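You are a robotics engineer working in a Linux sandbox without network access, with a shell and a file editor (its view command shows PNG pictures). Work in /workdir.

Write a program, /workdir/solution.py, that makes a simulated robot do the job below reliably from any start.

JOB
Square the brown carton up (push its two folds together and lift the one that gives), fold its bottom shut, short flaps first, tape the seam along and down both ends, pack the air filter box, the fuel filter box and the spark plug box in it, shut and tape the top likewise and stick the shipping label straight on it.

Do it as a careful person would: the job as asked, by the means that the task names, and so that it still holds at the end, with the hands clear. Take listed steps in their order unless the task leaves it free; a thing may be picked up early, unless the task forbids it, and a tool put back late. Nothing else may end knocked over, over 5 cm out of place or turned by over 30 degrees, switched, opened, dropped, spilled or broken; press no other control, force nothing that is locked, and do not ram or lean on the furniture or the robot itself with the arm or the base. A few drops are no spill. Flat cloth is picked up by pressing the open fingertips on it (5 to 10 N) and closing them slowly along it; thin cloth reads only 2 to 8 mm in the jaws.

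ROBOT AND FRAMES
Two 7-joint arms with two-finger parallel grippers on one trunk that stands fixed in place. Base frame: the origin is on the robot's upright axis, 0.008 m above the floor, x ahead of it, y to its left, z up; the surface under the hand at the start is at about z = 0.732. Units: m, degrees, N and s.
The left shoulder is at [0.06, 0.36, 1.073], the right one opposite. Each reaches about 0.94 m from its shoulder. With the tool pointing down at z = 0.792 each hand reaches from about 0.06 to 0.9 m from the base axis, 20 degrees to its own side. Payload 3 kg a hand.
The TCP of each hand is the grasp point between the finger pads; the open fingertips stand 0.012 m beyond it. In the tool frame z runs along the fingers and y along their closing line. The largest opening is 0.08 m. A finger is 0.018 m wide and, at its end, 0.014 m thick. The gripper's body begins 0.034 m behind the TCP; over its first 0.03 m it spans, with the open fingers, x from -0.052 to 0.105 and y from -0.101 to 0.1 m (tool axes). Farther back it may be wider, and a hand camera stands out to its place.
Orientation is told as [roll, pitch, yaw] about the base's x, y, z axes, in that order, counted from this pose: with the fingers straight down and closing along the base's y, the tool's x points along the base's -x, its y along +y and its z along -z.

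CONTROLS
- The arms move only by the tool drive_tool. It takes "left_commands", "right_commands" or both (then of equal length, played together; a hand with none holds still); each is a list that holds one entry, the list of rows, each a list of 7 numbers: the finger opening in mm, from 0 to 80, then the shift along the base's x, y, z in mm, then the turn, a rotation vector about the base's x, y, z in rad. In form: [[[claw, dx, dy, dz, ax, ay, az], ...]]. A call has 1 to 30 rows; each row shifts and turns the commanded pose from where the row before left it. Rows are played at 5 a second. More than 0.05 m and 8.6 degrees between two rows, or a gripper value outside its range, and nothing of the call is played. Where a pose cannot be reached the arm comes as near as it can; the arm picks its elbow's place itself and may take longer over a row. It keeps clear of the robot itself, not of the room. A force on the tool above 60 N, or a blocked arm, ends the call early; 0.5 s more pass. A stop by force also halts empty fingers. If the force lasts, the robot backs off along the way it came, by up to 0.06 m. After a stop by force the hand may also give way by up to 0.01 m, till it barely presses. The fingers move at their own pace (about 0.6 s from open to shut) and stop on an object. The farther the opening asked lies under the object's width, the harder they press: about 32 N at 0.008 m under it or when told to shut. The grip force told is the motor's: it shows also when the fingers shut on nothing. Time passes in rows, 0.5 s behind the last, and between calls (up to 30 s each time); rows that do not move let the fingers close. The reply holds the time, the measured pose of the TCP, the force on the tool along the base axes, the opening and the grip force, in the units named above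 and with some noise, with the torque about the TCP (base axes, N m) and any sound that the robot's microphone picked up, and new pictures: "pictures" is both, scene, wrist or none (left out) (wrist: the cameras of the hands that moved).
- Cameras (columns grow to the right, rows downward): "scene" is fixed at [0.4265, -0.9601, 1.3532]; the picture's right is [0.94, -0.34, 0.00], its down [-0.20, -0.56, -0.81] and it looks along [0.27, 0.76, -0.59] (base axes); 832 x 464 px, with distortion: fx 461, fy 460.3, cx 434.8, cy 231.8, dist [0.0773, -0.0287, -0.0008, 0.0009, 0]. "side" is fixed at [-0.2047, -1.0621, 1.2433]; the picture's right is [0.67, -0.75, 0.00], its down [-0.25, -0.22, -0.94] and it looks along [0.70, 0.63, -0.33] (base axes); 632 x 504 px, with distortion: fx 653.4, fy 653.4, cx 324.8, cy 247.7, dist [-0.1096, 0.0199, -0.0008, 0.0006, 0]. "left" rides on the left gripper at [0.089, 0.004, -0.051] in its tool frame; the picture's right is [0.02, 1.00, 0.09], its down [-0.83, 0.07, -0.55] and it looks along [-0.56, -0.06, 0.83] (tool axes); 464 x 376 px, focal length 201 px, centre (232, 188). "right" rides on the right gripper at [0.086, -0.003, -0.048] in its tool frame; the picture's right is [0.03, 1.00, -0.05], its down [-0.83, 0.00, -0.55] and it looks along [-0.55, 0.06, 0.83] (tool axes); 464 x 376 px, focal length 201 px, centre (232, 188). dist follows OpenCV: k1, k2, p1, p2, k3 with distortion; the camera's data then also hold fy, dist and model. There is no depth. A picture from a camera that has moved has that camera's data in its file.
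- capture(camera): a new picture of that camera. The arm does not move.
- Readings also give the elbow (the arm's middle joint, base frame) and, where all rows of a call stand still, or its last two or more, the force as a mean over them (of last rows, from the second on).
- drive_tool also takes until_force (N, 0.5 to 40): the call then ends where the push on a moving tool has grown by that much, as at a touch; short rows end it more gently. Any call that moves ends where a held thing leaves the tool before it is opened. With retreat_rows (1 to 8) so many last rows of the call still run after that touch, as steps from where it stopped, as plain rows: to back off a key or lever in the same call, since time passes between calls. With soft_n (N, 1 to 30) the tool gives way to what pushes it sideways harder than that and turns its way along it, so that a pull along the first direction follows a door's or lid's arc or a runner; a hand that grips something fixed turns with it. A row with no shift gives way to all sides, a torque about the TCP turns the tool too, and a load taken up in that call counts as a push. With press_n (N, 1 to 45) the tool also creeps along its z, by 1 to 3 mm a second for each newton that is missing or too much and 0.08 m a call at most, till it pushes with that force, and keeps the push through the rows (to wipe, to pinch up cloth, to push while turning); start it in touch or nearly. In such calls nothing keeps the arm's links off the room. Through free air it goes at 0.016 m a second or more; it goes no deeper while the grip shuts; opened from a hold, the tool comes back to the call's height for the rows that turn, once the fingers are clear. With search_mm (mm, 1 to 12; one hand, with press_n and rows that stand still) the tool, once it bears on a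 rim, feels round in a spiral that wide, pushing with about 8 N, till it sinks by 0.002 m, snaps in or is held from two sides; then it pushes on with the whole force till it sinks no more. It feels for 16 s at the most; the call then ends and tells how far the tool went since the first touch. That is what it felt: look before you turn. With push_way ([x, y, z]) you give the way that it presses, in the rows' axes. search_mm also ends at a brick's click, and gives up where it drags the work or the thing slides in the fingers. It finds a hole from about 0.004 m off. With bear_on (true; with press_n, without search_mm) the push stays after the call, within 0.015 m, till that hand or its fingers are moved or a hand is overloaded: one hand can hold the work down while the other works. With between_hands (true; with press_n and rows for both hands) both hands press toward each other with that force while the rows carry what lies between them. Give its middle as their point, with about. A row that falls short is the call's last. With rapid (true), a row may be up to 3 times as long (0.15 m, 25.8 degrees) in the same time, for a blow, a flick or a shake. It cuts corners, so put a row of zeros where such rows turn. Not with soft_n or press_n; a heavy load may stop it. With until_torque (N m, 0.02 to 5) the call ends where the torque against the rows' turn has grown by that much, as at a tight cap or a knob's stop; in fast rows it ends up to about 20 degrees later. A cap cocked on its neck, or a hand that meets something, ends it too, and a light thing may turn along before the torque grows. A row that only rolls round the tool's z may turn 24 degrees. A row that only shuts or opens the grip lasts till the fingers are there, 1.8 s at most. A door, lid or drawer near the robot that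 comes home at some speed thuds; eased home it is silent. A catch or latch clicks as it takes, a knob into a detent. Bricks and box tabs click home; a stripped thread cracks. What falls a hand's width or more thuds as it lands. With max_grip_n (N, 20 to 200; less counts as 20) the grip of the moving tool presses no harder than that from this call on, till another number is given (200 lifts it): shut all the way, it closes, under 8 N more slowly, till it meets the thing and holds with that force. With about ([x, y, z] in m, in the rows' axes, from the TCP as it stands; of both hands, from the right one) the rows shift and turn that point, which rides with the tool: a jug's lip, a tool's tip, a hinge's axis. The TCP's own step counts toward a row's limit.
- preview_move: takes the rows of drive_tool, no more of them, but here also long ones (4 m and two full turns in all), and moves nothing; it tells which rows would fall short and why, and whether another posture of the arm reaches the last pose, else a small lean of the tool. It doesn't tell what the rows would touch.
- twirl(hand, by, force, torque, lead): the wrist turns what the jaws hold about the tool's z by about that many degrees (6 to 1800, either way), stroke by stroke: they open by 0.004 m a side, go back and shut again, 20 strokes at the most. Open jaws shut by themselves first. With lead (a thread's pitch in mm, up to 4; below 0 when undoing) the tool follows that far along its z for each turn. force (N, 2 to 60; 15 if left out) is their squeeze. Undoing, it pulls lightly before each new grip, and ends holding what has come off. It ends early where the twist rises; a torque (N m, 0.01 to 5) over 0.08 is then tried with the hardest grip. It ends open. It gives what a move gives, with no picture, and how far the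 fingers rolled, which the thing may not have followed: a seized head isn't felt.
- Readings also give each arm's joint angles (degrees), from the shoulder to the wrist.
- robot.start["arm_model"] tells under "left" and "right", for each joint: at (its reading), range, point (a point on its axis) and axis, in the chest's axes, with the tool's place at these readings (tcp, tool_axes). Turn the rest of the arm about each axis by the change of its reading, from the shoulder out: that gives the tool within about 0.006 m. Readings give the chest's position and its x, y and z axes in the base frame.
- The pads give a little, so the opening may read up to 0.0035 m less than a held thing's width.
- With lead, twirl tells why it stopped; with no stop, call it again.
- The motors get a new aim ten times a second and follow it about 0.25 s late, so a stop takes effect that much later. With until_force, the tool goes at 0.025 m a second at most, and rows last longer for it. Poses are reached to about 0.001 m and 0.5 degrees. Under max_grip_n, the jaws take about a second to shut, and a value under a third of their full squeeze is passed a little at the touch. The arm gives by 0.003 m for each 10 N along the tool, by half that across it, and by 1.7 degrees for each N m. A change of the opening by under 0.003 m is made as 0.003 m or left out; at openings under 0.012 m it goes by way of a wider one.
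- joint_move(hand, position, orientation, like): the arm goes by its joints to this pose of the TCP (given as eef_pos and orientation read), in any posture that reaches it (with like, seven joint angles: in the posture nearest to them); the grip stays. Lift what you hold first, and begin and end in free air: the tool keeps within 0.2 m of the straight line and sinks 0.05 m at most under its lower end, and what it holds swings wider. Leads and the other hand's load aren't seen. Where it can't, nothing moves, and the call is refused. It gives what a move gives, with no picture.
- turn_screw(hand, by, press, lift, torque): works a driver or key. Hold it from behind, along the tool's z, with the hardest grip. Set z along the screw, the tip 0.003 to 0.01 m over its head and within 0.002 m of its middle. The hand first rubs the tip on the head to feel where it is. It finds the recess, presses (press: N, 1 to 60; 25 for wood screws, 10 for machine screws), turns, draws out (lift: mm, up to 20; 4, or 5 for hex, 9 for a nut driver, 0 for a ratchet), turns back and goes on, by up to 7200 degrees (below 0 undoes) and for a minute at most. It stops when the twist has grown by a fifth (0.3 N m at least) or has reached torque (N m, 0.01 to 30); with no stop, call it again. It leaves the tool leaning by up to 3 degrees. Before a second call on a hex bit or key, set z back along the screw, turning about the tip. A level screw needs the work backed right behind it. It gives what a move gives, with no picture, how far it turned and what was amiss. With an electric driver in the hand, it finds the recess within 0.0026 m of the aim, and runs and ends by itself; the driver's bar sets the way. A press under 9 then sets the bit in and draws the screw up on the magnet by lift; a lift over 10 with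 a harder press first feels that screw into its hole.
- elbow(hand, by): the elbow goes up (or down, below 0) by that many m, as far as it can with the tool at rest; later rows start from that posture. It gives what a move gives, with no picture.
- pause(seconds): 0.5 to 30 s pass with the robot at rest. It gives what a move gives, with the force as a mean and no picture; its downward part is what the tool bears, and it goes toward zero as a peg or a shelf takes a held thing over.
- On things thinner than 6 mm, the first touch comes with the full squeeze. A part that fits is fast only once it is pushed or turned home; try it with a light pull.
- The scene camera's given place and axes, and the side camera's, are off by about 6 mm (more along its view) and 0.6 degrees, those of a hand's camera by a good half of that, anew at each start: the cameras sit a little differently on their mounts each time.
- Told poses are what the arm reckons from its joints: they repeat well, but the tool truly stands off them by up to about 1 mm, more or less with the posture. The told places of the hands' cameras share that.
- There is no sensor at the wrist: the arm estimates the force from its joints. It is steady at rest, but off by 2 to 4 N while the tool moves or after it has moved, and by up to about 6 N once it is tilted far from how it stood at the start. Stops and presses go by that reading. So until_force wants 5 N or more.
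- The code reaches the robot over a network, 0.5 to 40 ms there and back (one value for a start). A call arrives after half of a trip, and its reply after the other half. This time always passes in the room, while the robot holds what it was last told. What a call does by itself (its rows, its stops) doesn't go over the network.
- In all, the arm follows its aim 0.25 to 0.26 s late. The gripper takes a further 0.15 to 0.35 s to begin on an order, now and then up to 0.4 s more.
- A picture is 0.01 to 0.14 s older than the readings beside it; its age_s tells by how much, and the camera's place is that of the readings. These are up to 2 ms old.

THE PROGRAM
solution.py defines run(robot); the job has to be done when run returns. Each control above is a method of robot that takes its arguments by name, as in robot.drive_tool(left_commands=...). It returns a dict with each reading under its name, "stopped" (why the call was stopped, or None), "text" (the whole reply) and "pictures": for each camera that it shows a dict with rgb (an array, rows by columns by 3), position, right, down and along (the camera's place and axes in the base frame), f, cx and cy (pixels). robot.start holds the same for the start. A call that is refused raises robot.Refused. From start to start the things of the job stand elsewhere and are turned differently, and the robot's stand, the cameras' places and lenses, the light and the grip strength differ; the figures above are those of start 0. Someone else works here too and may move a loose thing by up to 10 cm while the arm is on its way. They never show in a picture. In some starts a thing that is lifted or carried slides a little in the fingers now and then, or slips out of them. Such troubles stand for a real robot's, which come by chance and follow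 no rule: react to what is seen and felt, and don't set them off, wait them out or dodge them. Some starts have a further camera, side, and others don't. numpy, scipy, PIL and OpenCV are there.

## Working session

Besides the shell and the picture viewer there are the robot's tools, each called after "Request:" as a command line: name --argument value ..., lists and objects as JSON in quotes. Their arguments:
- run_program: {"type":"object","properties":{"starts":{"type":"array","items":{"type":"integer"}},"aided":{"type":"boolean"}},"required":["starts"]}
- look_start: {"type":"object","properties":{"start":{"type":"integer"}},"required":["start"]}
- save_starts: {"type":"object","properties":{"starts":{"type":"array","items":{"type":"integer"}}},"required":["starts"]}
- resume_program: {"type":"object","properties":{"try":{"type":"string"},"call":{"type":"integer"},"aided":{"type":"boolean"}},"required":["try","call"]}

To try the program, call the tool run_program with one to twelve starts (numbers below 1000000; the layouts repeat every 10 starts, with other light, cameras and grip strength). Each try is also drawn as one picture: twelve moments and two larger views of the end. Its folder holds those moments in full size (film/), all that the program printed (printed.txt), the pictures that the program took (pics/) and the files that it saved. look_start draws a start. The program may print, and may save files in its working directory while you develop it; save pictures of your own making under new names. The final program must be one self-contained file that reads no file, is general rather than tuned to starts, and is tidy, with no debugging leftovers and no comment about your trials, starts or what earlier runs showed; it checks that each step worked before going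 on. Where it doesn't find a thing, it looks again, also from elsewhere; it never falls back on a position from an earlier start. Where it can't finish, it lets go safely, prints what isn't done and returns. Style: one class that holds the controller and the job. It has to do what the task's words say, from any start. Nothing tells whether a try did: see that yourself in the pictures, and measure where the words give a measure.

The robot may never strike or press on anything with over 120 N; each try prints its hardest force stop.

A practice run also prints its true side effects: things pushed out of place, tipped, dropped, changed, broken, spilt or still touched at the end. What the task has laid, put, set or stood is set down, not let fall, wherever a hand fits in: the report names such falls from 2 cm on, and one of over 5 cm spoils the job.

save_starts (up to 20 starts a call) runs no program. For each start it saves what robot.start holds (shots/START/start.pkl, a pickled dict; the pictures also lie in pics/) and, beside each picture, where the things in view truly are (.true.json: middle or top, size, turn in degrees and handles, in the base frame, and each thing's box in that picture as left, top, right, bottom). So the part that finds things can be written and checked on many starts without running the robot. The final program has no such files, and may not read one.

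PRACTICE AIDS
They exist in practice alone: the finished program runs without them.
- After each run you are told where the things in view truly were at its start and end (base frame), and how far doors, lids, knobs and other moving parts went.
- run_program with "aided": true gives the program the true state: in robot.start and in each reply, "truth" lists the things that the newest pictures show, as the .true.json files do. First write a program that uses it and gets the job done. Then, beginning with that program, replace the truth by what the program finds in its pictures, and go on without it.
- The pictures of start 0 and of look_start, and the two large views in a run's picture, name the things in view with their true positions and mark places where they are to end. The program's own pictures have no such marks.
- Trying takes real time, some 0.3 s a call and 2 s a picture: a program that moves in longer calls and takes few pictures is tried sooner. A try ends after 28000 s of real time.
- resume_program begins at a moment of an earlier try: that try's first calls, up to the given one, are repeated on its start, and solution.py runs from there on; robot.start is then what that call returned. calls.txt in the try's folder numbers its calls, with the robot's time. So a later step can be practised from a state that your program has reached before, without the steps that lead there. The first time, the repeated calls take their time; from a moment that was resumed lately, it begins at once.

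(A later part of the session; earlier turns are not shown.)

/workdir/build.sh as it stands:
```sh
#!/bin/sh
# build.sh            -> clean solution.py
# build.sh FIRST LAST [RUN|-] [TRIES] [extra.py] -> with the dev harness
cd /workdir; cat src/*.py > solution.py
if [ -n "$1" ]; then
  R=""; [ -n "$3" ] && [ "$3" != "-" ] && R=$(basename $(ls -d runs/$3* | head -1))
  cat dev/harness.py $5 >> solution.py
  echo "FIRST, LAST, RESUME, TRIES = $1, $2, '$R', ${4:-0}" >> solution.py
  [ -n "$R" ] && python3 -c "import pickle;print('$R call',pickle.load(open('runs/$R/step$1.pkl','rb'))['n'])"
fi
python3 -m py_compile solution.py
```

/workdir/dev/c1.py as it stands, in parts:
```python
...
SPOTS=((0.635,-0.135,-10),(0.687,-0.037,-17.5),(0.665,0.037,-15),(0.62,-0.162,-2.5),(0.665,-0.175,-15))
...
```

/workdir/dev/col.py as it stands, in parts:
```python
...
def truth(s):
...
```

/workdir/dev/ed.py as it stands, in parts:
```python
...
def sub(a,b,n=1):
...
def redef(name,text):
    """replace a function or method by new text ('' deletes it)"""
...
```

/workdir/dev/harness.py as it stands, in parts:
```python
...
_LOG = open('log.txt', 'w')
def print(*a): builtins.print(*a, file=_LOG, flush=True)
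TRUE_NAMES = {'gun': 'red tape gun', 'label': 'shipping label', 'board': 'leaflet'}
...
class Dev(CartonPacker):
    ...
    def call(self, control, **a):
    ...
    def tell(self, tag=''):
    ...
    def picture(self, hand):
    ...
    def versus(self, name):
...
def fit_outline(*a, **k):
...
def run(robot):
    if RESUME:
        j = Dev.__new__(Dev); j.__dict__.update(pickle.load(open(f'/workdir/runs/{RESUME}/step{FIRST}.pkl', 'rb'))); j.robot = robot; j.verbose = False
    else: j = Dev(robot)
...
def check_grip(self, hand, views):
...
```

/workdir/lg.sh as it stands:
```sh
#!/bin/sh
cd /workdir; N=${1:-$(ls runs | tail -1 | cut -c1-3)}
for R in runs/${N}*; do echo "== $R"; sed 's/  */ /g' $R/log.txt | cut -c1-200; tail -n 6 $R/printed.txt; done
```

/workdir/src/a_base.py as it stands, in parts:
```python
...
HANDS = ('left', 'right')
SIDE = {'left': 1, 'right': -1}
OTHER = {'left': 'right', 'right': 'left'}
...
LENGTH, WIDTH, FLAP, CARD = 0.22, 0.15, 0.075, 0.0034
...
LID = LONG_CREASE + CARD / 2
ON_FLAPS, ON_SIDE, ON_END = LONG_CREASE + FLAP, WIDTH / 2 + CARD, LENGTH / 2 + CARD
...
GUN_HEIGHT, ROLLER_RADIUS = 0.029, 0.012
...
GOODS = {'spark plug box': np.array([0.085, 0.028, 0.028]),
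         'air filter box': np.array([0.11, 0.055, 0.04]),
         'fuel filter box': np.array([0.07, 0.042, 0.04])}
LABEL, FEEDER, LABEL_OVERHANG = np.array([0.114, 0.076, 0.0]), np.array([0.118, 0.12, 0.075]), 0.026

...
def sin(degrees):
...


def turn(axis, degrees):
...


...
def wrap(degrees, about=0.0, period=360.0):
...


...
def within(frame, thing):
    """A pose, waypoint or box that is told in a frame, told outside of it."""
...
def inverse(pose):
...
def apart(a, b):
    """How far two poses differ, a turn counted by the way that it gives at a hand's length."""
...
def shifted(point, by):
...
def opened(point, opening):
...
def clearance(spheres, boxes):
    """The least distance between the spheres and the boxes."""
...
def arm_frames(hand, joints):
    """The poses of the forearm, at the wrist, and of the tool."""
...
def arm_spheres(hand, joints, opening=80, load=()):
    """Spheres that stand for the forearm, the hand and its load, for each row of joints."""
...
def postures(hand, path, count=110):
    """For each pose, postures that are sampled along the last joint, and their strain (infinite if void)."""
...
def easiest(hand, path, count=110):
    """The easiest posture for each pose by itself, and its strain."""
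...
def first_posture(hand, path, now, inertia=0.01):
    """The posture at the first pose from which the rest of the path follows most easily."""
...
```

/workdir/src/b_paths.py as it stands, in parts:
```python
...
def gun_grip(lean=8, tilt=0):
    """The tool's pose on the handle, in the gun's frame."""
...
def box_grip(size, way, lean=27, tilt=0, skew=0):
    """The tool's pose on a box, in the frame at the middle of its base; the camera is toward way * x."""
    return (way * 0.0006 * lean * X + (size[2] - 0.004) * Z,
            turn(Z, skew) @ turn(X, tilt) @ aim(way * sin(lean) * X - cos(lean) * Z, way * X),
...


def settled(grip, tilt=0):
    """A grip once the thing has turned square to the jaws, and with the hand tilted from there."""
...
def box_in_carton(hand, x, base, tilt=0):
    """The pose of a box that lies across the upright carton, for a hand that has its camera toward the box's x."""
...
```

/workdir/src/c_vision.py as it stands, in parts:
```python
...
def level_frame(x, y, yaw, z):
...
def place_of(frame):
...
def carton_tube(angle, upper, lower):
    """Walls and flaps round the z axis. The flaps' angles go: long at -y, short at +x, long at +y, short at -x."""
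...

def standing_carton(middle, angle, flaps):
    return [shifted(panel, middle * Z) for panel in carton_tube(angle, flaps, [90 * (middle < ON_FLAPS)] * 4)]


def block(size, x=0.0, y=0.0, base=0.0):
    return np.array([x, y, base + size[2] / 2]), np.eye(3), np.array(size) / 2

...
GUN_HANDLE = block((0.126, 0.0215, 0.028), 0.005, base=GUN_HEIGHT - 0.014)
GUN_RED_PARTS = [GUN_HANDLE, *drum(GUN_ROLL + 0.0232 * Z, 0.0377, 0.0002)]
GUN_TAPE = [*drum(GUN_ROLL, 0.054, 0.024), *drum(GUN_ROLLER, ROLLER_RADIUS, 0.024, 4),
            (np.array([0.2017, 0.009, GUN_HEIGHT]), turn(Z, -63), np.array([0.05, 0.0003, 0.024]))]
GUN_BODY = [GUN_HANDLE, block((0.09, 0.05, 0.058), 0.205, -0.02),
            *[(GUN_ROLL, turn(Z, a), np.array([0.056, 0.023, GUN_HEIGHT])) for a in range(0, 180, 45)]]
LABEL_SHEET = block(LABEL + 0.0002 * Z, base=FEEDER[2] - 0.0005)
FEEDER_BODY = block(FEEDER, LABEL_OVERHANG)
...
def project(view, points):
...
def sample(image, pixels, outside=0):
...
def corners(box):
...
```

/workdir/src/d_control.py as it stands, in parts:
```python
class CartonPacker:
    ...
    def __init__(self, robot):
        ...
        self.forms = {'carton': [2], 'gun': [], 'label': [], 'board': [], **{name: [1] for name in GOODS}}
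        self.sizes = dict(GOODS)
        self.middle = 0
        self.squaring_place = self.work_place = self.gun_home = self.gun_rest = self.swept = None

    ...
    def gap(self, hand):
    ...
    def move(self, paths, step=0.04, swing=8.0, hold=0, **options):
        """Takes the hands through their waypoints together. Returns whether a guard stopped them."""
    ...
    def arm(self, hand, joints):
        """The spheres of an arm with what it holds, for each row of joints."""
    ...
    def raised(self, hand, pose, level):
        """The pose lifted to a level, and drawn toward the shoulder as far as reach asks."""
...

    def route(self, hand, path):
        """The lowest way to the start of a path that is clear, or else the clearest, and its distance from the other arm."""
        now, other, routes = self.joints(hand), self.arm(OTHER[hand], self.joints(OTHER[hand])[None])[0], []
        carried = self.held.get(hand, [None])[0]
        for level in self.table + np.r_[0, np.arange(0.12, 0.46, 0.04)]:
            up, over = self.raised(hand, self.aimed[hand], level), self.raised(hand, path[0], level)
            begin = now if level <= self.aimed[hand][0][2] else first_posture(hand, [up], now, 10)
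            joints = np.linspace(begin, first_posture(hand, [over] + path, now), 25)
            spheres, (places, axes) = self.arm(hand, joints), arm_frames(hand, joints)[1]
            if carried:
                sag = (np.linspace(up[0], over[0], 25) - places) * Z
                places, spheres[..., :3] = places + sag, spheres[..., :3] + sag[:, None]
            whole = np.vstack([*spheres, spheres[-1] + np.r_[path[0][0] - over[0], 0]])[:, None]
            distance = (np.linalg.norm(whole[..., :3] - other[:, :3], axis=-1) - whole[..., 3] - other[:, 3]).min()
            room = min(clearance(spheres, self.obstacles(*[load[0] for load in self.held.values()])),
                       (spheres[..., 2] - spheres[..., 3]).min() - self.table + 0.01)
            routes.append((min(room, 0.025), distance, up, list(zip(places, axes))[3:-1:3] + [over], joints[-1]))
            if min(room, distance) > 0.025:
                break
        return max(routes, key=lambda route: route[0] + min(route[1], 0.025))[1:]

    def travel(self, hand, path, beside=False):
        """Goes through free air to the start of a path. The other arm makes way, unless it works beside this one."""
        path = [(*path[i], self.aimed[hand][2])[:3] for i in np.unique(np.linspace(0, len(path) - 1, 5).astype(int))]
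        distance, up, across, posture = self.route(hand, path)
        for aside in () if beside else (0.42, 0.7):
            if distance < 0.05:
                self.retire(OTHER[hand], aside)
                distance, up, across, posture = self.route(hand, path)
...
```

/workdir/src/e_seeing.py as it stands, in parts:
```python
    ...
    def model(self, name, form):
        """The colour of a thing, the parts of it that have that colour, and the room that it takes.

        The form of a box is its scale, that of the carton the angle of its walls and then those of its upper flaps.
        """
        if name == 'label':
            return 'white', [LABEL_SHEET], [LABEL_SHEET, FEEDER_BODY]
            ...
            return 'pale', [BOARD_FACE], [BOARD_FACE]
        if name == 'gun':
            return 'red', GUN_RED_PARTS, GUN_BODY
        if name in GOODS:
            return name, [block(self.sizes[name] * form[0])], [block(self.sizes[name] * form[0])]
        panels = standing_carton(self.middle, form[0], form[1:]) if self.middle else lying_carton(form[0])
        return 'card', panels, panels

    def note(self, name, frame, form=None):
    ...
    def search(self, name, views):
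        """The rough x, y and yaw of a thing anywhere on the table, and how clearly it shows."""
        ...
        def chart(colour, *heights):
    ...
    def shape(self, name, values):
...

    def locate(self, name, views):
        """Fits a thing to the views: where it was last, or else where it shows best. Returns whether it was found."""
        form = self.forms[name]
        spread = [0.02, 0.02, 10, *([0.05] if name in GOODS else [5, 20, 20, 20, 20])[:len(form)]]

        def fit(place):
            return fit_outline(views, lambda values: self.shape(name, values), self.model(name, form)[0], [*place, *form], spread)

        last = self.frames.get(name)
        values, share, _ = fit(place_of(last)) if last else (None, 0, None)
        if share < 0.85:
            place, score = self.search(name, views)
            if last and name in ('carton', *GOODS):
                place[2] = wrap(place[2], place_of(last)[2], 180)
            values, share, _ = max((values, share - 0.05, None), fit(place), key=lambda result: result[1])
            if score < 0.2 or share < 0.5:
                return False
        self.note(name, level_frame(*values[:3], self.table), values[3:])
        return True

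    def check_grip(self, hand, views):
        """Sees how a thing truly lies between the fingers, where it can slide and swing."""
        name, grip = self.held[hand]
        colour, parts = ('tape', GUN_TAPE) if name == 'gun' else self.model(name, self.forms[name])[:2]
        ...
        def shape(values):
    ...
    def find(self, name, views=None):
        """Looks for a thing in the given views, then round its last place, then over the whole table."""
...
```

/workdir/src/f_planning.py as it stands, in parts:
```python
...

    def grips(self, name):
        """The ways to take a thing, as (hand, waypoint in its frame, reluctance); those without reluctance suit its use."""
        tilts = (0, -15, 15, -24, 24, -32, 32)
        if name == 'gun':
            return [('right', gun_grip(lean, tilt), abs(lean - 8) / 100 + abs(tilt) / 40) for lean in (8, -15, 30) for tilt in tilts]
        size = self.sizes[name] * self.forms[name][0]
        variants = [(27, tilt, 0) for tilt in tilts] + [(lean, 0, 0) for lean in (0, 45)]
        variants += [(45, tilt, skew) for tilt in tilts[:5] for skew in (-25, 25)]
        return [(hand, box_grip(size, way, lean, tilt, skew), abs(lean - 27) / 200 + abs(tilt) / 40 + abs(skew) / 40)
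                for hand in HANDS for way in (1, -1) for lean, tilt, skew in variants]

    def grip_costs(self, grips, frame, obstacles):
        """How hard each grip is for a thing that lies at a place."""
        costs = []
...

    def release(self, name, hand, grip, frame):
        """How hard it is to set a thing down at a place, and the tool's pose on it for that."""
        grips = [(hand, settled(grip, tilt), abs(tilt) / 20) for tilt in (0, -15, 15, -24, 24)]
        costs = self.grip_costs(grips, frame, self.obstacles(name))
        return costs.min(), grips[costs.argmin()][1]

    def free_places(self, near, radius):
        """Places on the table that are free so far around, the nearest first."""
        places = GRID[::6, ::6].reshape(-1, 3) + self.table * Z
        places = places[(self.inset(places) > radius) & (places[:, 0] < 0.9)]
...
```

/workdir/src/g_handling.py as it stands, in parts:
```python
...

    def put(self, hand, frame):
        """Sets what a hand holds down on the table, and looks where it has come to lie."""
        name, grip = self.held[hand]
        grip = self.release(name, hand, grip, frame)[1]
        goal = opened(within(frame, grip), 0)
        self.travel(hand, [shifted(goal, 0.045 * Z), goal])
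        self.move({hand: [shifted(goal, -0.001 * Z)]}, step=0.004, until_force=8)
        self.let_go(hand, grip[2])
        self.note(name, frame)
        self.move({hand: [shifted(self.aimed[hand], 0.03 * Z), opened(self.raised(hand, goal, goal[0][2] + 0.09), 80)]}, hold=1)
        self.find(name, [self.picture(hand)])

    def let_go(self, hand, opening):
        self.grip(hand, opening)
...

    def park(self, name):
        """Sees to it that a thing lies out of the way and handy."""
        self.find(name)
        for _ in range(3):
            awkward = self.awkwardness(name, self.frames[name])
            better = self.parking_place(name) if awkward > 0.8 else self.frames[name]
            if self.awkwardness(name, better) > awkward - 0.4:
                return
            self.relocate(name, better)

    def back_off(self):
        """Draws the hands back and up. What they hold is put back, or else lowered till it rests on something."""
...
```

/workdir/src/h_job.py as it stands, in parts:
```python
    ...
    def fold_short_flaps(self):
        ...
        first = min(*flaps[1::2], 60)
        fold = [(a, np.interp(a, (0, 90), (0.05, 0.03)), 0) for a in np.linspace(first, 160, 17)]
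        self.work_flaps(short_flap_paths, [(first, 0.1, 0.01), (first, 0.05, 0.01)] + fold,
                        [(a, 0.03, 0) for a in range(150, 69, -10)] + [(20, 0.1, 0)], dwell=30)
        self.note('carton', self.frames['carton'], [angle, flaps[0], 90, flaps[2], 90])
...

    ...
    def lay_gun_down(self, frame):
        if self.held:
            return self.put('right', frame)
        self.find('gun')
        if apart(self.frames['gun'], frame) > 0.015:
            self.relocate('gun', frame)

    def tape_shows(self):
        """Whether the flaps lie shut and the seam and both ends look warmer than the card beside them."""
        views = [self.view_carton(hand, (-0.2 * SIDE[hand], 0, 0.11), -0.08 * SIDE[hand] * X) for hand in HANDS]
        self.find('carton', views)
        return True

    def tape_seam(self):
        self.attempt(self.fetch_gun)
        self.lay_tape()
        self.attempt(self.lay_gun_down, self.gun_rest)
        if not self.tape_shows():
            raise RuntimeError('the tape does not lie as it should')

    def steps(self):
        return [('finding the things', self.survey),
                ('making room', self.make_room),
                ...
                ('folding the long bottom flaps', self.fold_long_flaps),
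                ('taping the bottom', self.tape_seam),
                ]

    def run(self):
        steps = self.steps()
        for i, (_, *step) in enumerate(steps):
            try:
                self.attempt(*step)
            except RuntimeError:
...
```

View /workdir/pics/o.png

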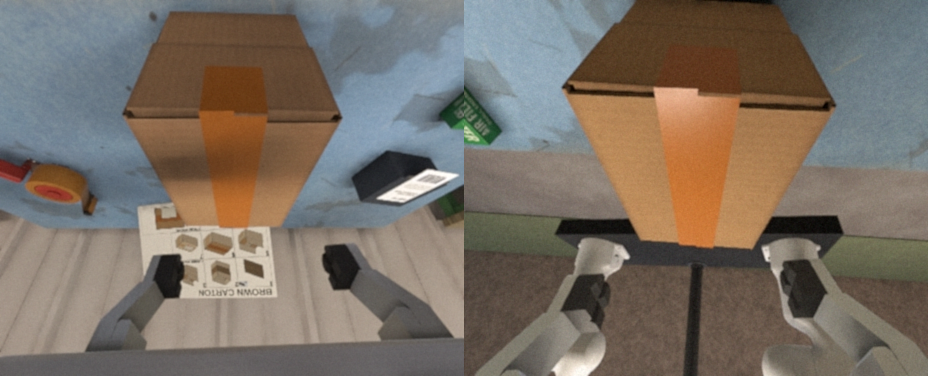

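```bash
cd /workdir && cat > /tmp/g.py <<'EOF'
__name__='x'
exec(open('/workdir/dev/c1.py').read())
walls=standing_carton(LID,90,(-52,0,-52,0))
for P in SPOTS:
  F=level_frame(*P,0.74); out=[]
  for hand in HANDS:
    for h2 in (hand,OTHER[hand]):
        g=box_grip(GOODS['spark plug box'],1)
        path=[within(F,within(box_in_carton(h2,*a),g)) for a in ((0,0.2,0),(0.044,0.02,28),(-0.044,0.02,-28),(0,0.02,0))]
        q,s=easiest(hand,path); out.append(f"{hand[0]}{h2[0]} {s.round(1)}")
        if P==SPOTS[0]: print([round(clearance(a,[within(F,w) for w in walls])*1000) for a in arm_spheres(hand,q,36)])
  print(P,*out)
EOF
python3 /tmp/g.py
```

```text
[84, -34, 5, -6]
[52, -5, 83, 7]
[84, 5, 5, 5]
[84, -7, 5, 5]
(0.635, -0.135, -10) ll [0.  0.  0.1 0. ] lr [inf  0. inf inf] rr [0. 0. 0. 0.] rl [0. 0. 0. 0.]
(0.687, -0.037, -17.5) ll [0. 0. 0. 0.] lr [ 0.  0. inf  0.] rr [0.1 0.  0.1 0. ] rl [ 0.  0. inf  0.]
(0.665, 0.037, -15) ll [0. 0. 0. 0.] lr [0. 0. 0. 0.] rr [0.1 0.  0.1 0. ] rl [ 0.  0. inf  0.]
(0.62, -0.162, -2.5) ll [0.1 0.  0.2 0. ] lr [inf  0. inf inf] rr [0. 0. 0. 0.] rl [0. 0. 0. 0.]
(0.665, -0.175, -15) ll [ 0.  0. inf  0.] lr [inf inf inf inf] rr [0. 0. 0. 0.] rl [0. 0. 0. 0.]
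```

```bash
cd /workdir && cat > /tmp/g.py <<'EOF'
__name__='x'
exec(open('/workdir/dev/c1.py').read())
walls=standing_carton(LID,90,(-52,0,-52,0))
for P in SPOTS:
  F=level_frame(*P,0.74); W=[within(F,w) for w in walls]; g=box_grip(GOODS['spark plug box'],1); out=[]
  for hand,a in (('left',(0.044,0.02,28)),('left',(0.034,0.02,20)),('left',(-0.044,0.02,-28)),('left',(-0.036,0.02,-22)),('right',(0.044,0.02,28))):
    Q,S=postures(hand,[within(F,within(box_in_carton(hand,*a),g))]); ok=S[0]<S[0].min()+0.2
    if not ok.any(): out.append('inf'); continue
    A=arm_spheres(hand,Q[0][ok],36); c=np.array([clearance(x,W) for x in A]); b=S[0][ok].argmin()
    out.append(f"{hand[0]}{a[2]}: {c[b]*1000:.0f} ({c.min()*1000:.0f}..{c.max()*1000:.0f}) sph{np.argmin([clearance(s,W) for s in A[b]])}")
  print(P,*out)
EOF
python3 /tmp/g.py
```

```text
(0.635, -0.135, -10) l28: -34 (-37..-29) sph0 l20: -30 (-41..-23) sph0 l-28: 5 (5..5) sph17 l-22: 5 (5..5) sph14 r28: 5 (-24..5) sph17
(0.687, -0.037, -17.5) l28: -23 (-37..-21) sph0 l20: -16 (-41..-11) sph0 l-28: 5 (5..5) sph17 l-22: 5 (5..5) sph14 r28: -18 (-37..5) sph0
(0.665, 0.037, -15) l28: -9 (-37..-9) sph0 l20: -10 (-41..-9) sph1 l-28: 5 (5..5) sph17 l-22: 5 (5..5) sph14 r28: -23 (-37..-18) sph0
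(0.62, -0.162, -2.5) l28: -36 (-37..-29) sph0 l20: -41 (-41..-31) sph0 l-28: 5 (4..5) sph17 l-22: 5 (5..5) sph14 r28: 5 (-37..5) sph17
(0.665, -0.175, -15) l28: -36 (-37..-31) sph0 l20: -37 (-41..-30) sph1 inf inf r28: 5 (-35..5) sph17
```

```bash
cd /workdir && cat > /tmp/e.py <<'EOF'
exec(open('/workdir/dev/ed.py').read())
redef('standing_carton','''
def standing_carton(middle, angle, flaps):
    """The height of its middle tells how it stands: on its open top flaps, on its far end or on its bottom."""
    frame = middle * Z, turn(Y, 90 * (middle == ON_END))
    return [within(frame, panel) for panel in carton_tube(angle, flaps, [90 * (middle == LID)] * 4)]
''')
sub("np.linspace(first, 160, 17)","np.linspace(first, 155, 17)")
sub("for a in range(150, 69, -10)","for a in range(145, 69, -10)")
redef('box_in_carton','''
def packing_poses(name, hand, base):
    """The poses of a box on its way down, for a hand that has its camera toward the box's x.

    The boxes lie crosswise and keep clear of the short flaps' swing: the slim one beside a stack of the others.
    """
    if name == 'spark plug box':
        stages = [(0.092 * sin(tilt), base + 0.03 + tilt / 1200, tilt) for tilt in range(0, -29, -7)]
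    else:
        stages = [(0.003, base + rise, -2) for rise in (0.02, 0)]
    return [(x * X + z * Z, turn(Y, -tilt) @ turn(Z, -90 * SIDE[hand])) for x, z, tilt in [(0, 0.18, 0), *stages]]
''')
redef('route','''
    def route(self, hand, path):
        """The lowest way to the start of a path that is clear, or else the clearest, and its distance from the other arm."""
        now, other = self.joints(hand), self.arm(OTHER[hand], self.joints(OTHER[hand])[None])[0]
        obstacles = self.obstacles(*[name for name, _ in self.held.values()])

        def way(leave, arrive):
            up, over = self.raised(hand, self.aimed[hand], leave), self.raised(hand, path[0], arrive)
            begin = now if leave <= self.aimed[hand][0][2] else first_posture(hand, [up], now, 10)
            joints = np.linspace(begin, first_posture(hand, [over] + path, now), 25)
            spheres, (places, axes) = self.arm(hand, joints), arm_frames(hand, joints)[1]
            if hand in self.held:
                sag = (np.linspace(up[0], over[0], 25) - places) * Z
                places, spheres[..., :3] = places + sag, spheres[..., :3] + sag[:, None]
            whole = np.vstack([*spheres, spheres[-1] + np.r_[path[0][0] - over[0], 0]])[:, None]
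            distance = (np.linalg.norm(whole[..., :3] - other[:, :3], axis=-1) - whole[..., 3] - other[:, 3]).min()
            room = min(clearance(spheres, obstacles), (spheres[..., 2] - spheres[..., 3]).min() - self.table + 0.01)
            return min(room, 0.025) + min(distance, 0.025), distance, up, list(zip(places, axes))[3:-1:3] + [over], joints[-1]

        levels, ways = self.table + np.r_[0, np.arange(0.12, 0.5, 0.04)], []
        for level in levels:
            ways.append(way(level, level))
            if ways[-1][0] == 0.05:
                break
        top = np.argmax([merit for merit, *_ in ways])
        lower = (way(*ends) for low in levels[:top] for ends in ((levels[top], low), (low, levels[top])) if hand in self.held)
        return next((choice for choice in lower if choice[0] >= ways[top][0]), ways[top])[1:]
''')
redef('tape_shows','''
    def tape_shows(self):
        """Whether the long flaps lie shut and a strip stands out from the card along the seam and down both ends."""
        views = [self.view_carton(hand, (-0.2 * SIDE[hand], 0, 0.11), -0.08 * SIDE[hand] * X) for hand in HANDS]
        self.find('carton', views)
        origin, axes = shifted(self.frames['carton'], (self.middle + LID) * Z)
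        for line in [np.linspace(-0.1 * X, 0.1 * X, 21)] + [np.linspace((x, 0, -0.012), (x, 0, -0.04), 8) for x in (-ON_END, ON_END)]:
            points, shows = origin + (line[:, None] + np.outer((-0.04, -0.01, 0.01, 0.04), Y)) @ axes.T, False
            for view in views if line[0, 2] == 0 else [views[int(line[0, 0] > 0)]]:
                tone = sample(view['tones'], project(view, points))
                shows |= np.linalg.norm(tone[:, [1, 2]] - tone[:, [0, 3]], axis=-1).min(1) > 0.1
            if shows.mean() < 0.7:
                return False
        return min(self.forms['carton'][1::2]) > 80
''')
sub('''    def steps(self):''','''    def turn_over(self):
        self.find('carton')
        angle = self.forms['carton'][0]
        for stance, (begin, roll, height, end), middle, form in (
                (ON_FLAPS, (ON_FLAPS * Z, 45, 0.185, ON_END * Z), ON_END, [angle, 90, 90, 90, 90]),
                (ON_END, (ON_END * Z - 0.035 * X, 62, 0.16, (LID + 0.035) * Z), LID, [180 - angle, 0, 0, 0, 0])):
            if self.middle == stance:
                self.tip_over(-Y, ON_SIDE, begin, roll, height, self.work_place, end)
                self.middle = middle
                self.note('carton', self.work_place, form)
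                self.find('carton')

    def packing_path(self, name, hand, grip):
        under = self.boxes['air filter box'][0][2][2] * 2 if name == 'fuel filter box' else 0.005
        facing = 0 * X, turn(Z, 180 * (grip[1][0, 0] < 0))
        return [within(within(self.frames['carton'], pose), within(facing, opened(grip, 0)))
                for pose in packing_poses(name, hand, 2 * CARD + under)]

    def pack(self, name):
        def bias(hand, grip, reluctance):
            return np.inf if reluctance else easiest(hand, self.packing_path(name, hand, grip))[1].max()

        self.park(name)
        hand = self.take(name, bias)
        self.travel(hand, self.packing_path(name, hand, self.held[hand][1]))
        own = self.picture(hand)
        self.check_grip(hand, [own])
        self.find('carton', [own, self.view_carton(OTHER[hand], (-0.14, -0.24 * SIDE[hand], 0.2), 0 * X)])
        grip = self.held[hand][1]
        path = self.packing_path(name, hand, grip)
        self.move({hand: path[:1]})
        if self.move({hand: path}, step=0.01, swing=3, until_force=9) and apart(self.aimed[hand], path[-1]) > 0.012:
            raise RuntimeError(f'the {name} met something on its way in')
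        self.let_go(hand, 1000 * self.gap(hand) + 12)
        self.note(name, level_frame(*place_of(within(self.aimed[hand], inverse(grip))), within(path[-1], inverse(grip))[0][2] - 0.006))
        self.move({hand: [opened(shifted(point, 0.025 * Z), self.aimed[hand][2]) for point in path[:0:-1]]}, step=0.01, swing=4)
        self.move({hand: [opened(path[0], 80)]})
        self.picture(hand)

    def steps(self):''')
sub("""                ('taping the bottom', self.tape_seam),
""","""                ('taping the bottom', self.tape_seam),
                ('turning the carton over', self.turn_over),
                ('opening its top', self.spread_long_flaps),
                *[('packing the ' + name, self.pack, name) for name in GOODS],
                ('folding the short top flaps', self.fold_short_flaps),
                ('folding the long top flaps', self.fold_long_flaps),
                ('taping the top', self.tape_seam),
""")
EOF
python3 /tmp/e.py; cat >> dev/harness.py <<'EOF'
def goods(self):
    self.stale = True; self.call('capture', camera='scene'); self.call('capture', camera='left'); self.call('capture', camera='right'); F = self.frames['carton']
    print('   goods', self.versus('carton'), *[f"\n     {n[:3]} {((np.array(t['centre']) - F[0]) @ F[1] * 1000).round()} yaw {wrap(t['yaw'] - place_of(F)[2], 0, 90):.0f} tilt {t.get('tilt')}" for n in GOODS for t in [self.truth.get(n)] if t])
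Dev.goods = goods
EOF
cat > dev/x4.py <<'EOF'
_pack = Dev.pack; _lg = Dev.let_go
def pack(self, name): _pack(self, name); self.goods()
def let_go(self, *a): self.tell(); _lg(self, *a)
Dev.pack = pack; Dev.let_go = let_go
EOF
./build.sh 10 14 056 1 dev/x4.py
```

```text
056_start16 call 268
```

Request:
resume_program --try "056_start16" --call 268 --aided true

```text
start 16: the program crashed; ended at 705 s after 58 calls; force stops 0; side effects: spark plug box was let fall 2 cm into its place; picture: runs/057_start16/film.png
truly, at the start (base frame, m): brown carton middle [0.703, -0.138, 0.747], turned -86.0 degrees; air filter box middle [0.68, 0.252, 0.765], turned 167.0 degrees; brown carton inside top [0.658, -0.141, 0.824], turned -86.0 degrees; fuel filter box middle [0.796, 0.106, 0.765], turned 158.0 degrees; spark plug box middle [0.667, 0.14, 0.759], turned 64.0 degrees; shipping label middle [0.857, 0.215, 0.821], turned -112.0 degrees; brown carton back bottom flap middle [0.625, -0.294, 0.756], turned to 0.0 degrees (shut 90.0, open 0.0); brown carton right bottom flap middle [0.632, -0.328, 0.75], turned to -0.0 degrees (shut 90.0, open 0.0); brown carton back wall middle [0.714, -0.287, 0.756], turned to 178.0 degrees (shut 90.0, open 0.0); brown carton right wall middle [0.716, -0.322, 0.75], turned to 2.0 degrees (shut 90.0, open 0.0); brown carton front bottom flap middle [0.614, -0.144, 0.747], turned to 0.0 degrees (shut 90.0, open 0.0); brown carton left bottom flap middle [0.616, -0.109, 0.754], turned to 0.0 degrees (shut 90.0, open 0.0); brown carton back top flap middle [0.802, -0.281, 0.756], turned to 0.0 degrees (shut 90.0, open 0.0); brown carton left wall middle [0.7, -0.103, 0.754], turned to 2.0 degrees (shut 90.0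, open 0.0); brown carton right top flap middle [0.801, -0.316, 0.75], turned to -0.0 degrees (shut 90.0, open 0.0); label feeder middle [0.881, 0.205, 0.783], turned -112.0 degrees
truly, at the end (base frame, m): brown carton middle [0.624, -0.212, 0.798], turned 169.0 degrees; air filter box middle [0.68, 0.252, 0.765], turned 167.0 degrees; brown carton inside top [0.638, -0.137, 0.753], turned 169.0 degrees; fuel filter box middle [0.654, 0.364, 0.765], turned 159.0 degrees; spark plug box middle [0.755, 0.322, 0.787], turned -122.0 degrees; shipping label middle [0.857, 0.215, 0.821], turned -112.0 degrees; label feeder middle [0.881, 0.205, 0.783], turned -112.0 degrees; brown carton front top flap middle [0.618, -0.241, 0.873], turned to -50.9 degrees (shut 90.0, open 0.0); brown carton right top flap middle [0.526, -0.116, 0.883], turned to 0.2 degrees (shut 90.0, open 0.0); brown carton back top flap middle [0.654, -0.031, 0.873], turned to -51.3 degrees (shut 90.0, open 0.0); brown carton right wall middle [0.526, -0.116, 0.798], turned to 88.3 degrees (shut 90.0, open 0.0)
truly, parts that move: brown carton back bottom flap turns from 90 (shut) to 0 (open) degrees: 0 at the start, 0 to 90.4 on the way, 90.3 at the end; brown carton right bottom flap turns from 90 (shut) to 0 (open) degrees: -0 at the start, -0 to 92.7 on the way, 91 at the end; brown carton back wall turns from 90 (shut) to 0 (open) degrees: 178 at the start, 91.7 to 178 on the way, 91.7 at the end; brown carton right wall turns from 90 (shut) to 0 (open) degrees: 2 at the start, 2 to 88.3 on the way, 88.3 at the end; brown carton front bottom flap turns from 90 (shut) to 0 (open) degrees: 0 at the start, 0 to 90.5 on the way, 90.4 at the end; brown carton left bottom flap turns from 90 (shut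) to 0 (open) degrees: 0 at the start, 0 to 95.9 on the way, 93 at the end; brown carton back top flap turns from 90 (shut) to 0 (open) degrees: 0 at the start, -87.2 to 1.8 on the way, -51.3 at the end; brown carton left wall turns from 90 (shut) to 0 (open) degrees: 2 at the start, 2 to 88.3 on the way, 88.3 at the end
Traceback (most recent call last):
  File "solution.py", line 1595, in run
    try: self.attempt(*step, **({'tries': TRIES} if TRIES else {}))
         ~~~~~~~~~~~~^^^^^^^^^^^^^^^^^^^^^^^^^^^^^^^^^^^^^^^^^^^^^^
  File "solution.py", line 1218, in attempt
    raise RuntimeError(trouble) from None
RuntimeError: it slipped out of the fingers

During handling of the above exception, another exception occurred:

Traceback (most recent call last):
  File "solution.py", line 1606, in run
    j.run(FIRST, LAST)
    ~~~~~^^^^^^^^^^^^^
  File "solution.py", line 1596, in run
    except Exception: print(*traceback.format_exc().splitlines()[-1 if 'RuntimeError' in traceback.format_exc()[-300:] else -9:], sep='\n'); return
                      ~~~~~^^^^^^^^^^^^^^^^^^^^^^^^^^^^^^^^^^^^^^^^^^^^^^^^^^^^^^^^^^^^^^^^^^^^^^^^^^^^^^^^^^^^^^^^^^^^^^^^^^^^^^^^^^^^^^^^
TypeError: print() got an unexpected keyword argument 'sep'
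```

```bash
cd /workdir && ./lg.sh
```

```text
== runs/057_start16
STEP 10 turning the carton over (call 268, t 570, cpu 0)
 [272] carton v[270, 272] [0.93] [ 0.639 -0.136 -9.725] [88.7 85.6 90. 88.4 90. ] true th 88.3 at [ 0.4 -0.8 125.5] yaw 0.5 tilt 0.0 flaps [90, 93, 90, 96]
 [287] carton v[283, 287] [0.82, 0.8] [ 0.636 -0.135 -11.569] [87.2 89.4 90. 90.8 88.9] true th 88.3 at [ 0.9 -2.1 112.6] yaw -87.5 tilt 90.0 flaps [None, None, None, None]
 [302] carton v[298, 302] [0.92] [ 0.635 -0.136 -10.878] [91.9 2.9 0.2 2.4 0.2] true th 88.3 at [ 0.4 -1.1 51.5] yaw -0.0 tilt 0.0 flaps [0, 0, 2, 0]
STEP 11 opening its top (call 302, t 641, cpu 2)
 [311] carton v[309, 311] [0.88] [ 0.636 -0.136 -10.778] [ 91.9 -51.8 -0. -51.4 -0.1] true th 88.3 at [ 0.1 -0.9 51.6] yaw 0.2 tilt 0.0 flaps [-51, 0, -51, 0]
STEP 12 packing the spark plug box (call 311, t 679, cpu 2)
 [315] spark v[313, 315] [0.99] [ 0.759 0.342 -116. ] [0.97] true at [-0.2 0.3 12.6] yaw -0.0 scale 0.988 tilt 0
 [317] spark v[317] [1.0] [ 0.759 0.341 -116.059] [0.98] true at [-0.8 -0.7 12.6] yaw 0.1 scale 0.988 tilt 0
 [323] drive_tool F2 stopped in row 4 (left hand): the held thing left the tool; the commanded pose is now the measured one []
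pack: it slipped out of the fingers
    j.run(FIRST, LAST)
    ~~~~~^^^^^^^^^^^^^
  File "solution.py", line 1596, in run
    except Exception: print(*traceback.format_exc().splitlines()[-1 if 'RuntimeError' in traceback.format_exc()[-300:] else -9:], sep='\n'); return
                      ~~~~~^^^^^^^^^^^^^^^^^^^^^^^^^^^^^^^^^^^^^^^^^^^^^^^^^^^^^^^^^^^^^^^^^^^^^^^^^^^^^^^^^^^^^^^^^^^^^^^^^^^^^^^^^^^^^^^^
TypeError: print() got an unexpected keyword argument 'sep'
```

```bash
cd /workdir && cat > /tmp/e.py <<'EOF'
exec(open('/workdir/dev/ed.py').read())
sub("        self.sizes = dict(GOODS)\n","        self.stances = dict.fromkeys(self.forms, 0)\n")
sub('''LABEL, FEEDER,''','''STANCES = {'gun': (0, 1), 'spark plug box': (0, 2), 'air filter box': (0, 1, 2), 'fuel filter box': (0, 2)}
LABEL, FEEDER,''')
sub('''LABEL_SHEET =''','''GUN_ON_EDGE = np.array([0, GUN_HEIGHT, 0.042]), turn(X, 90)
LABEL_SHEET =''')
sub('''        if name == 'gun':
            return 'red', GUN_RED_PARTS, GUN_BODY
        if name in GOODS:
            return name, [block(self.sizes[name] * form[0])], [block(self.sizes[name] * form[0])]
''','''        if name == 'gun' and self.stances[name]:
            return 'tape', *[[within(GUN_ON_EDGE, part) for part in parts] for parts in ([GUN_HANDLE, *GUN_TAPE], GUN_BODY)]
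        if name == 'gun':
            return 'red', GUN_RED_PARTS, GUN_BODY
        if name in GOODS:
            box = block(GOODS[name][[[0, 1, 2], [0, 2, 1], [1, 2, 0]][self.stances[name]]] * form[0])
            return name, [box], [box]
''')
sub('''those of its upper flaps.
''','''those of its upper flaps.
        A thing's stance is 0 while it lies flat, 1 on its edge and 2 on its end.
''')
sub('''        if name == 'gun':
            shows, yaws = chart(colour, 0.048), np.arange(-180, 180, 5)
''','''        if name == 'gun':
            shows, yaws = chart(colour, 0.048), np.arange(-180, 180, 5)
            if self.stances[name]:
                parts = [block((0.126, 0.028, 0), 0.005), block((0.16, 0.048, 0), 0.16)]
''')
redef('locate','''
    def locate(self, name, views):
        """Fits a thing to the views: as it lay last, or else as it shows best. Returns whether it was found."""
        form, last, stance = self.forms[name], self.frames.get(name), self.stances[name]
        spread = [0.02, 0.02, 10, *([0.05] if name in GOODS else [5, 20, 20, 20, 20])[:len(form)]]

        def fit(place):
            values, share, _ = fit_outline(views, lambda values: self.shape(name, values), self.model(name, form)[0], [*place, *form], spread)
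            return share * (name not in GOODS or abs(values[3] - 1) < 0.18), self.stances[name], values

        fits = [fit(place_of(last)) if last else (0, stance, None)]
        for self.stances[name] in STANCES.get(name, [0]) if fits[0][0] < 0.8 else ():
            place, score = self.search(name, views)
            if last and name in ('carton', *GOODS):
                place[2] = wrap(place[2], place_of(last)[2], 180)
            if score > 0.2:
                fits.append(fit(place))
        share, found, values = max(fits, key=lambda fit: fit[0] + 0.05 * (fit is fits[0]) + 0.05 * (fit[1] == stance))
        self.stances[name] = found if share > 0.5 else stance
        if share > 0.5:
            self.note(name, level_frame(*values[:3], self.table), values[3:])
        return share > 0.5
''')
redef('grips','''
    def grips(self, name):
        """The ways to take a thing, as (hand, waypoint in its frame, reluctance); those without reluctance suit its use."""
        tilts = (0, -15, 15, -24, 24, -32, 32)
        middle, _, half = self.model(name, self.forms[name])[1][0]
        if name == 'gun':
            return [('right', shifted(gun_grip(lean, tilt), (middle[2] - GUN_HEIGHT) * Z), abs(lean - 8) / 100 + abs(tilt) / 40)
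                    for lean in (8, -15, 30) for tilt in tilts]
        variants = [(27, tilt, 0) for tilt in tilts] + [(lean, 0, 0) for lean in (0, 45)]
        variants += [(45, tilt, skew) for tilt in tilts[:5] for skew in (-25, 25)]
        return [(hand, box_grip(2 * half, way, lean, tilt, skew), abs(lean - 27) / 200 + abs(tilt) / 40 + abs(skew) / 40)
                for hand in HANDS for way in (1, -1) for lean, tilt, skew in variants]
''')
sub("way * 0.0006 * lean * X","way * min(0.0006 * lean, size[0] / 2 - 0.014) * X")
redef('release','''
    def release(self, name, hand, grip, frame):
        """How hard it is to set a thing down at a place, and the tool's pose there. What doesn't lie flat is tipped over."""
        body = np.vstack([corners(box) for box in self.model(name, self.forms[name])[2]]) - grip[0]
        tilts = (0, -15, 15, -24, 24) if not self.stances[name] else (-38,) if name == 'gun' else (-44, 44)
        grips = [(hand, shifted(settled(grip, tilt), -(grip[0][2] + (body @ turn(X, tilt)[2]).min()) * Z), abs(tilt) / 20) for tilt in tilts]
        costs = self.grip_costs(grips, frame, self.obstacles(name))
        return costs.min(), grips[costs.argmin()][1]
''')
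redef('put','''
    def put(self, hand, frame):
        """Sets what a hand holds down on the table, and looks where it has come to lie."""
        name, grip = self.held[hand]
        goal = opened(within(frame, self.release(name, hand, grip, frame)[1]), 0)
        self.travel(hand, [shifted(goal, 0.03 * Z), goal])
        self.move({hand: [shifted(goal, -0.001 * Z)]}, step=0.004, until_force=8)
        self.let_go(hand, 80 if self.stances[name] else grip[2])
        self.note(name, frame)
        away = shifted(self.aimed[hand], 0.015 * Z - 0.025 * goal[1][:, 2])
        self.move({hand: [away, opened(self.raised(hand, away, goal[0][2] + 0.09), 80)]}, hold=1)
        self.find(name, [self.picture(hand)])
''')
redef('park','''
    def park(self, name):
        """Sees to it that a thing lies flat, out of the way and handy."""
        self.find(name)
        for _ in range(4):
            awkward = self.awkwardness(name, self.frames[name])
            better = self.parking_place(name) if awkward > 0.8 else self.frames[name]
            if not self.stances[name] and self.awkwardness(name, better) > awkward - 0.4:
                return
            self.relocate(name, better)
''')
sub("if apart(self.frames['gun'], frame) > 0.015:\n            self.relocate('gun', frame)","for _ in range(3):\n            if self.stances['gun'] or apart(self.frames['gun'], frame) > 0.015:\n                self.relocate('gun', frame)")
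sub("""            return self.put('right', frame)
        self.find('gun')
""","""            self.put('right', frame)
        else:
            self.find('gun')
""")
sub("""        own = self.picture(hand)
        self.check_grip(hand, [own])
        self.find('carton', [own, self.view_carton(OTHER[hand], (-0.14, -0.24 * SIDE[hand], 0.2), 0 * X)])
""","""        views = [self.picture(hand)]
        self.check_grip(hand, views)
        self.find('carton', views)
""")
EOF
python3 /tmp/e.py; sed -i "s/def print(\*a): builtins.print(\*a,/def print(*a, **k): builtins.print(*a, **k,/; s/j.robot = robot; j.verbose = False/j.robot = robot; j.verbose = False; j.patch()/" dev/harness.py; cat >> dev/harness.py <<'EOF'
def patch(self):
    self.__dict__.setdefault('stances', dict.fromkeys(self.forms, 0))
    if abs(self.robot.start.get('t', self.reading['t']) - self.reading['t']) > 3:
        self.reading = self.robot.start; self.aimed = {h: (*self.pose(h), 1000 * self.gap(h)) for h in HANDS}; self.n = int(globals().get('AT', 0)); self.held = {}
Dev.patch = patch
EOF
tail -3 runs/057_start16/calls.txt; echo "AT = 326" > /tmp/at.py; cat dev/x4.py /tmp/at.py > /tmp/x.py; ./build.sh 12 14 057 3 /tmp/x.py
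```

```text
324 702.5 s drive_tool
325 703.8 s drive_tool
326 705.1 s drive_tool
057_start16 call 311
```

Request:
resume_program --try "057_start16" --call 326 --aided true

```text
start 16: the program ran to its end; ended at 832 s after 71 calls; force stops 0; side effects: none; picture: runs/058_start16/film.png
truly, at the start (base frame, m): brown carton middle [0.703, -0.138, 0.747], turned -86.0 degrees; air filter box middle [0.68, 0.252, 0.765], turned 167.0 degrees; brown carton inside top [0.658, -0.141, 0.824], turned -86.0 degrees; fuel filter box middle [0.796, 0.106, 0.765], turned 158.0 degrees; spark plug box middle [0.667, 0.14, 0.759], turned 64.0 degrees; shipping label middle [0.857, 0.215, 0.821], turned -112.0 degrees; brown carton back bottom flap middle [0.625, -0.294, 0.756], turned to 0.0 degrees (shut 90.0, open 0.0); brown carton right bottom flap middle [0.632, -0.328, 0.75], turned to -0.0 degrees (shut 90.0, open 0.0); brown carton back wall middle [0.714, -0.287, 0.756], turned to 178.0 degrees (shut 90.0, open 0.0); brown carton right wall middle [0.716, -0.322, 0.75], turned to 2.0 degrees (shut 90.0, open 0.0); brown carton front bottom flap middle [0.614, -0.144, 0.747], turned to 0.0 degrees (shut 90.0, open 0.0); brown carton left bottom flap middle [0.616, -0.109, 0.754], turned to 0.0 degrees (shut 90.0, open 0.0); brown carton back top flap middle [0.802, -0.281, 0.756], turned to 0.0 degrees (shut 90.0, open 0.0); brown carton left wall middle [0.7, -0.103, 0.754], turned to 2.0 degrees (shut 90.0, open 0.0); brown carton right top flap middle [0.801, -0.316, 0.75], turned to -0.0 degrees (shut 90.0, open 0.0); label feeder middle [0.881, 0.205, 0.783], turned -112.0 degrees
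truly, at the end (base frame, m): brown carton middle [0.627, -0.212, 0.798], turned 169.0 degrees; air filter box middle [0.642, -0.137, 0.769], turned -101.0 degrees; brown carton inside top [0.642, -0.137, 0.753], turned 169.0 degrees; fuel filter box middle [0.644, -0.137, 0.809], turned -100.0 degrees; spark plug box middle [0.596, -0.127, 0.767], turned 78.0 degrees; shipping label middle [0.857, 0.215, 0.821], turned -112.0 degrees; brown carton front top flap middle [0.621, -0.241, 0.873], turned to -50.9 degrees (shut 90.0, open 0.0); brown carton right top flap middle [0.53, -0.115, 0.883], turned to 0.2 degrees (shut 90.0, open 0.0); brown carton left top flap middle [0.751, -0.158, 0.883], turned to -1.5 degrees (shut 90.0, open 0.0); brown carton back top flap middle [0.659, -0.031, 0.873], turned to -51.2 degrees (shut 90.0, open 0.0); brown carton back wall middle [0.653, -0.061, 0.798], turned to 91.7 degrees (shut 90.0, open 0.0); brown carton right wall middle [0.53, -0.114, 0.798], turned to 88.3 degrees (shut 90.0, open 0.0); brown carton left wall middle [0.75, -0.158, 0.798], turned to 88.3 degrees (shut 90.0, open 0.0); brown carton front bottom flap middle [0.634, -0.175, 0.748], turned to 90.3 degrees (shut 90.0, open 0.0); brown carton back bottom flap middle [0.645, -0.098, 0.748], turned to 90.3 degrees (shut 90.0, open 0.0); brown carton left bottom flap middle [0.712, -0.152, 0.753], turned to 92.9 degrees (shut 90.0, open 0.0)
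truly, parts that move: brown carton back bottom flap turns from 90 (shut) to 0 (open) degrees: 0 at the start, 0 to 90.4 on the way, 90.3 at the end; brown carton right bottom flap turns from 90 (shut) to 0 (open) degrees: -0 at the start, -0 to 92.7 on the way, 90.1 at the end; brown carton back wall turns from 90 (shut) to 0 (open) degrees: 178 at the start, 91.7 to 178 on the way, 91.7 at the end; brown carton right wall turns from 90 (shut) to 0 (open) degrees: 2 at the start, 2 to 88.3 on the way, 88.3 at the end; brown carton front bottom flap turns from 90 (shut) to 0 (open) degrees: 0 at the start, 0 to 90.5 on the way, 90.3 at the end; brown carton left bottom flap turns from 90 (shut) to 0 (open) degrees: 0 at the start, 0 to 95.8 on the way, 92.9 at the end; brown carton back top flap turns from 90 (shut) to 0 (open) degrees: 0 at the start, -87.2 to 1.5 on the way, -51.2 at the end; brown carton left wall turns from 90 (shut) to 0 (open) degrees: 2 at the start, 2 to 88.3 on the way, 88.3 at the end
```

```bash
cd /workdir && ./lg.sh
```

```text
== runs/058_start16
STEP 12 packing the spark plug box (call 326, t 705, cpu 1)
 [331] spark v[329, 331] [1.0] [ 0.759 0.342 -115.441] [0.96] true at [ 0.4 0.3 12.6] yaw -0.6 scale 0.988 tilt 0
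 [333] spark v[333] [1.0] [ 0.76 0.341 -115.975] [0.98] true at [-0.1 -0.7 12.6] yaw -0.0 scale 0.988 tilt 0
 [341] grip v[341] [0.93, 0.8, 0.6] [-0.6 0. 2.6] 0.5
 [341] carton v[341] [0.96] [ 0.637 -0.138 -10.806] [ 91.6 -55. -1.3 -51.4 -0.9] true th 88.3 at [-1. 1.1 51.5] yaw 0.2 tilt 0.0 flaps [-51, 0, -51, 0]
 [343] L [-31. -15.1 40.1] F[ 3.7 0.3 -1.8] g27 R [-130.1 -312.2 293.3] F[ 0.7 0.1 -0.8] g80
 goods true th 88.3 at [ 0.2 1.5 51.5] yaw -0.0 tilt 0.0 flaps [-51, 0, -51, 0] 
 spa [-40. 1. 21.] yaw 1 tilt 0 
 air [-31. 391. 19.] yaw -2 tilt 0 
 fue [-77. 496. 19.] yaw -10 tilt 0
STEP 13 packing the air filter box (call 350, t 750, cpu 1)
 [354] air fi v[352, 354] [0.99] [ 0.679 0.253 -12.964] [0.97] true at [ 0.6 -0.6 18.6] yaw -0.0 scale 0.982 tilt 0
 [354] joint_move was refused: it found no way there; nothing moved
 [356] air fi v[356] [1.0] [ 0.679 0.252 -13.094] [0.98] true at [ 1.2 -0.1 18.6] yaw 0.1 scale 0.982 tilt 0
 [364] grip v[364] [1.0, 1.0, 1.0] [0.3 0. 0.6] 0.7
 [364] carton v[364] [0.91] [ 0.637 -0.138 -10.846] [ 91.4 -54.7 -1.2 -51.4 0.5] true th 88.3 at [-0.5 1.4 51.5] yaw 0.0 tilt 0.0 flaps [-51, 0, -51, 0]
 [366] L [ 4.5 -16.3 47.9] F[1.3 0.7 0.7] g54 R [-130.1 -312.5 293.6] F[-0.3 0.5 -2. ] g80
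 goods true th 88.3 at [ 1.3 1.6 51.5] yaw -0.3 tilt 0.0 flaps [-51, -2, -51, 0] 
 spa [-44. 3. 21.] yaw -1 tilt 0 
 air [ 3. 1. 23.] yaw -0 tilt 0 
 fue [-78. 496. 19.] yaw -10 tilt 0
STEP 14 packing the fuel filter box (call 373, t 792, cpu 2)
 [377] fuel f v[375, 377] [0.95] [ 0.654 0.364 -21.001] [0.96] true at [ 0. -0.2 18.6] yaw 0.0 scale 0.986 tilt 0
 [380] fuel f v[380] [1.0] [ 0.653 0.363 -21.228] [0.98] true at [ 0.7 0.8 18.6] yaw 0.2 scale 0.986 tilt 0
 [387] grip v[387] [0.67, 0.6, 0.72] [4. 0. 0.9] 8.8
 [387] carton v[387] [0.91] [ 0.64 -0.137 -11.078] [ 91.6 -54.5 -2.4 -51.4 -0.8] true th 88.3 at [-0.8 0.6 51.5] yaw -0.1 tilt 0.0 flaps [-51, -2, -51, 0]
 [389] L [ 4.1 -12.8 85.3] F[1.2 1.1 5.6] g41 R [-131.4 -313.8 293.5] F[-0.3 -0.8 -1. ] g80
 goods true th 88.3 at [ 0.1 1.1 51.5] yaw -0.3 tilt 0.0 flaps [-51, -2, -51, 0] 
 spa [-45. 2. 21.] yaw -1 tilt 0 
 air [ 2. 1. 23.] yaw 0 tilt 0 
 fue [ 4. 1. 63.] yaw 1 tilt 0
END (call 396, t 831, cpu 2)
```

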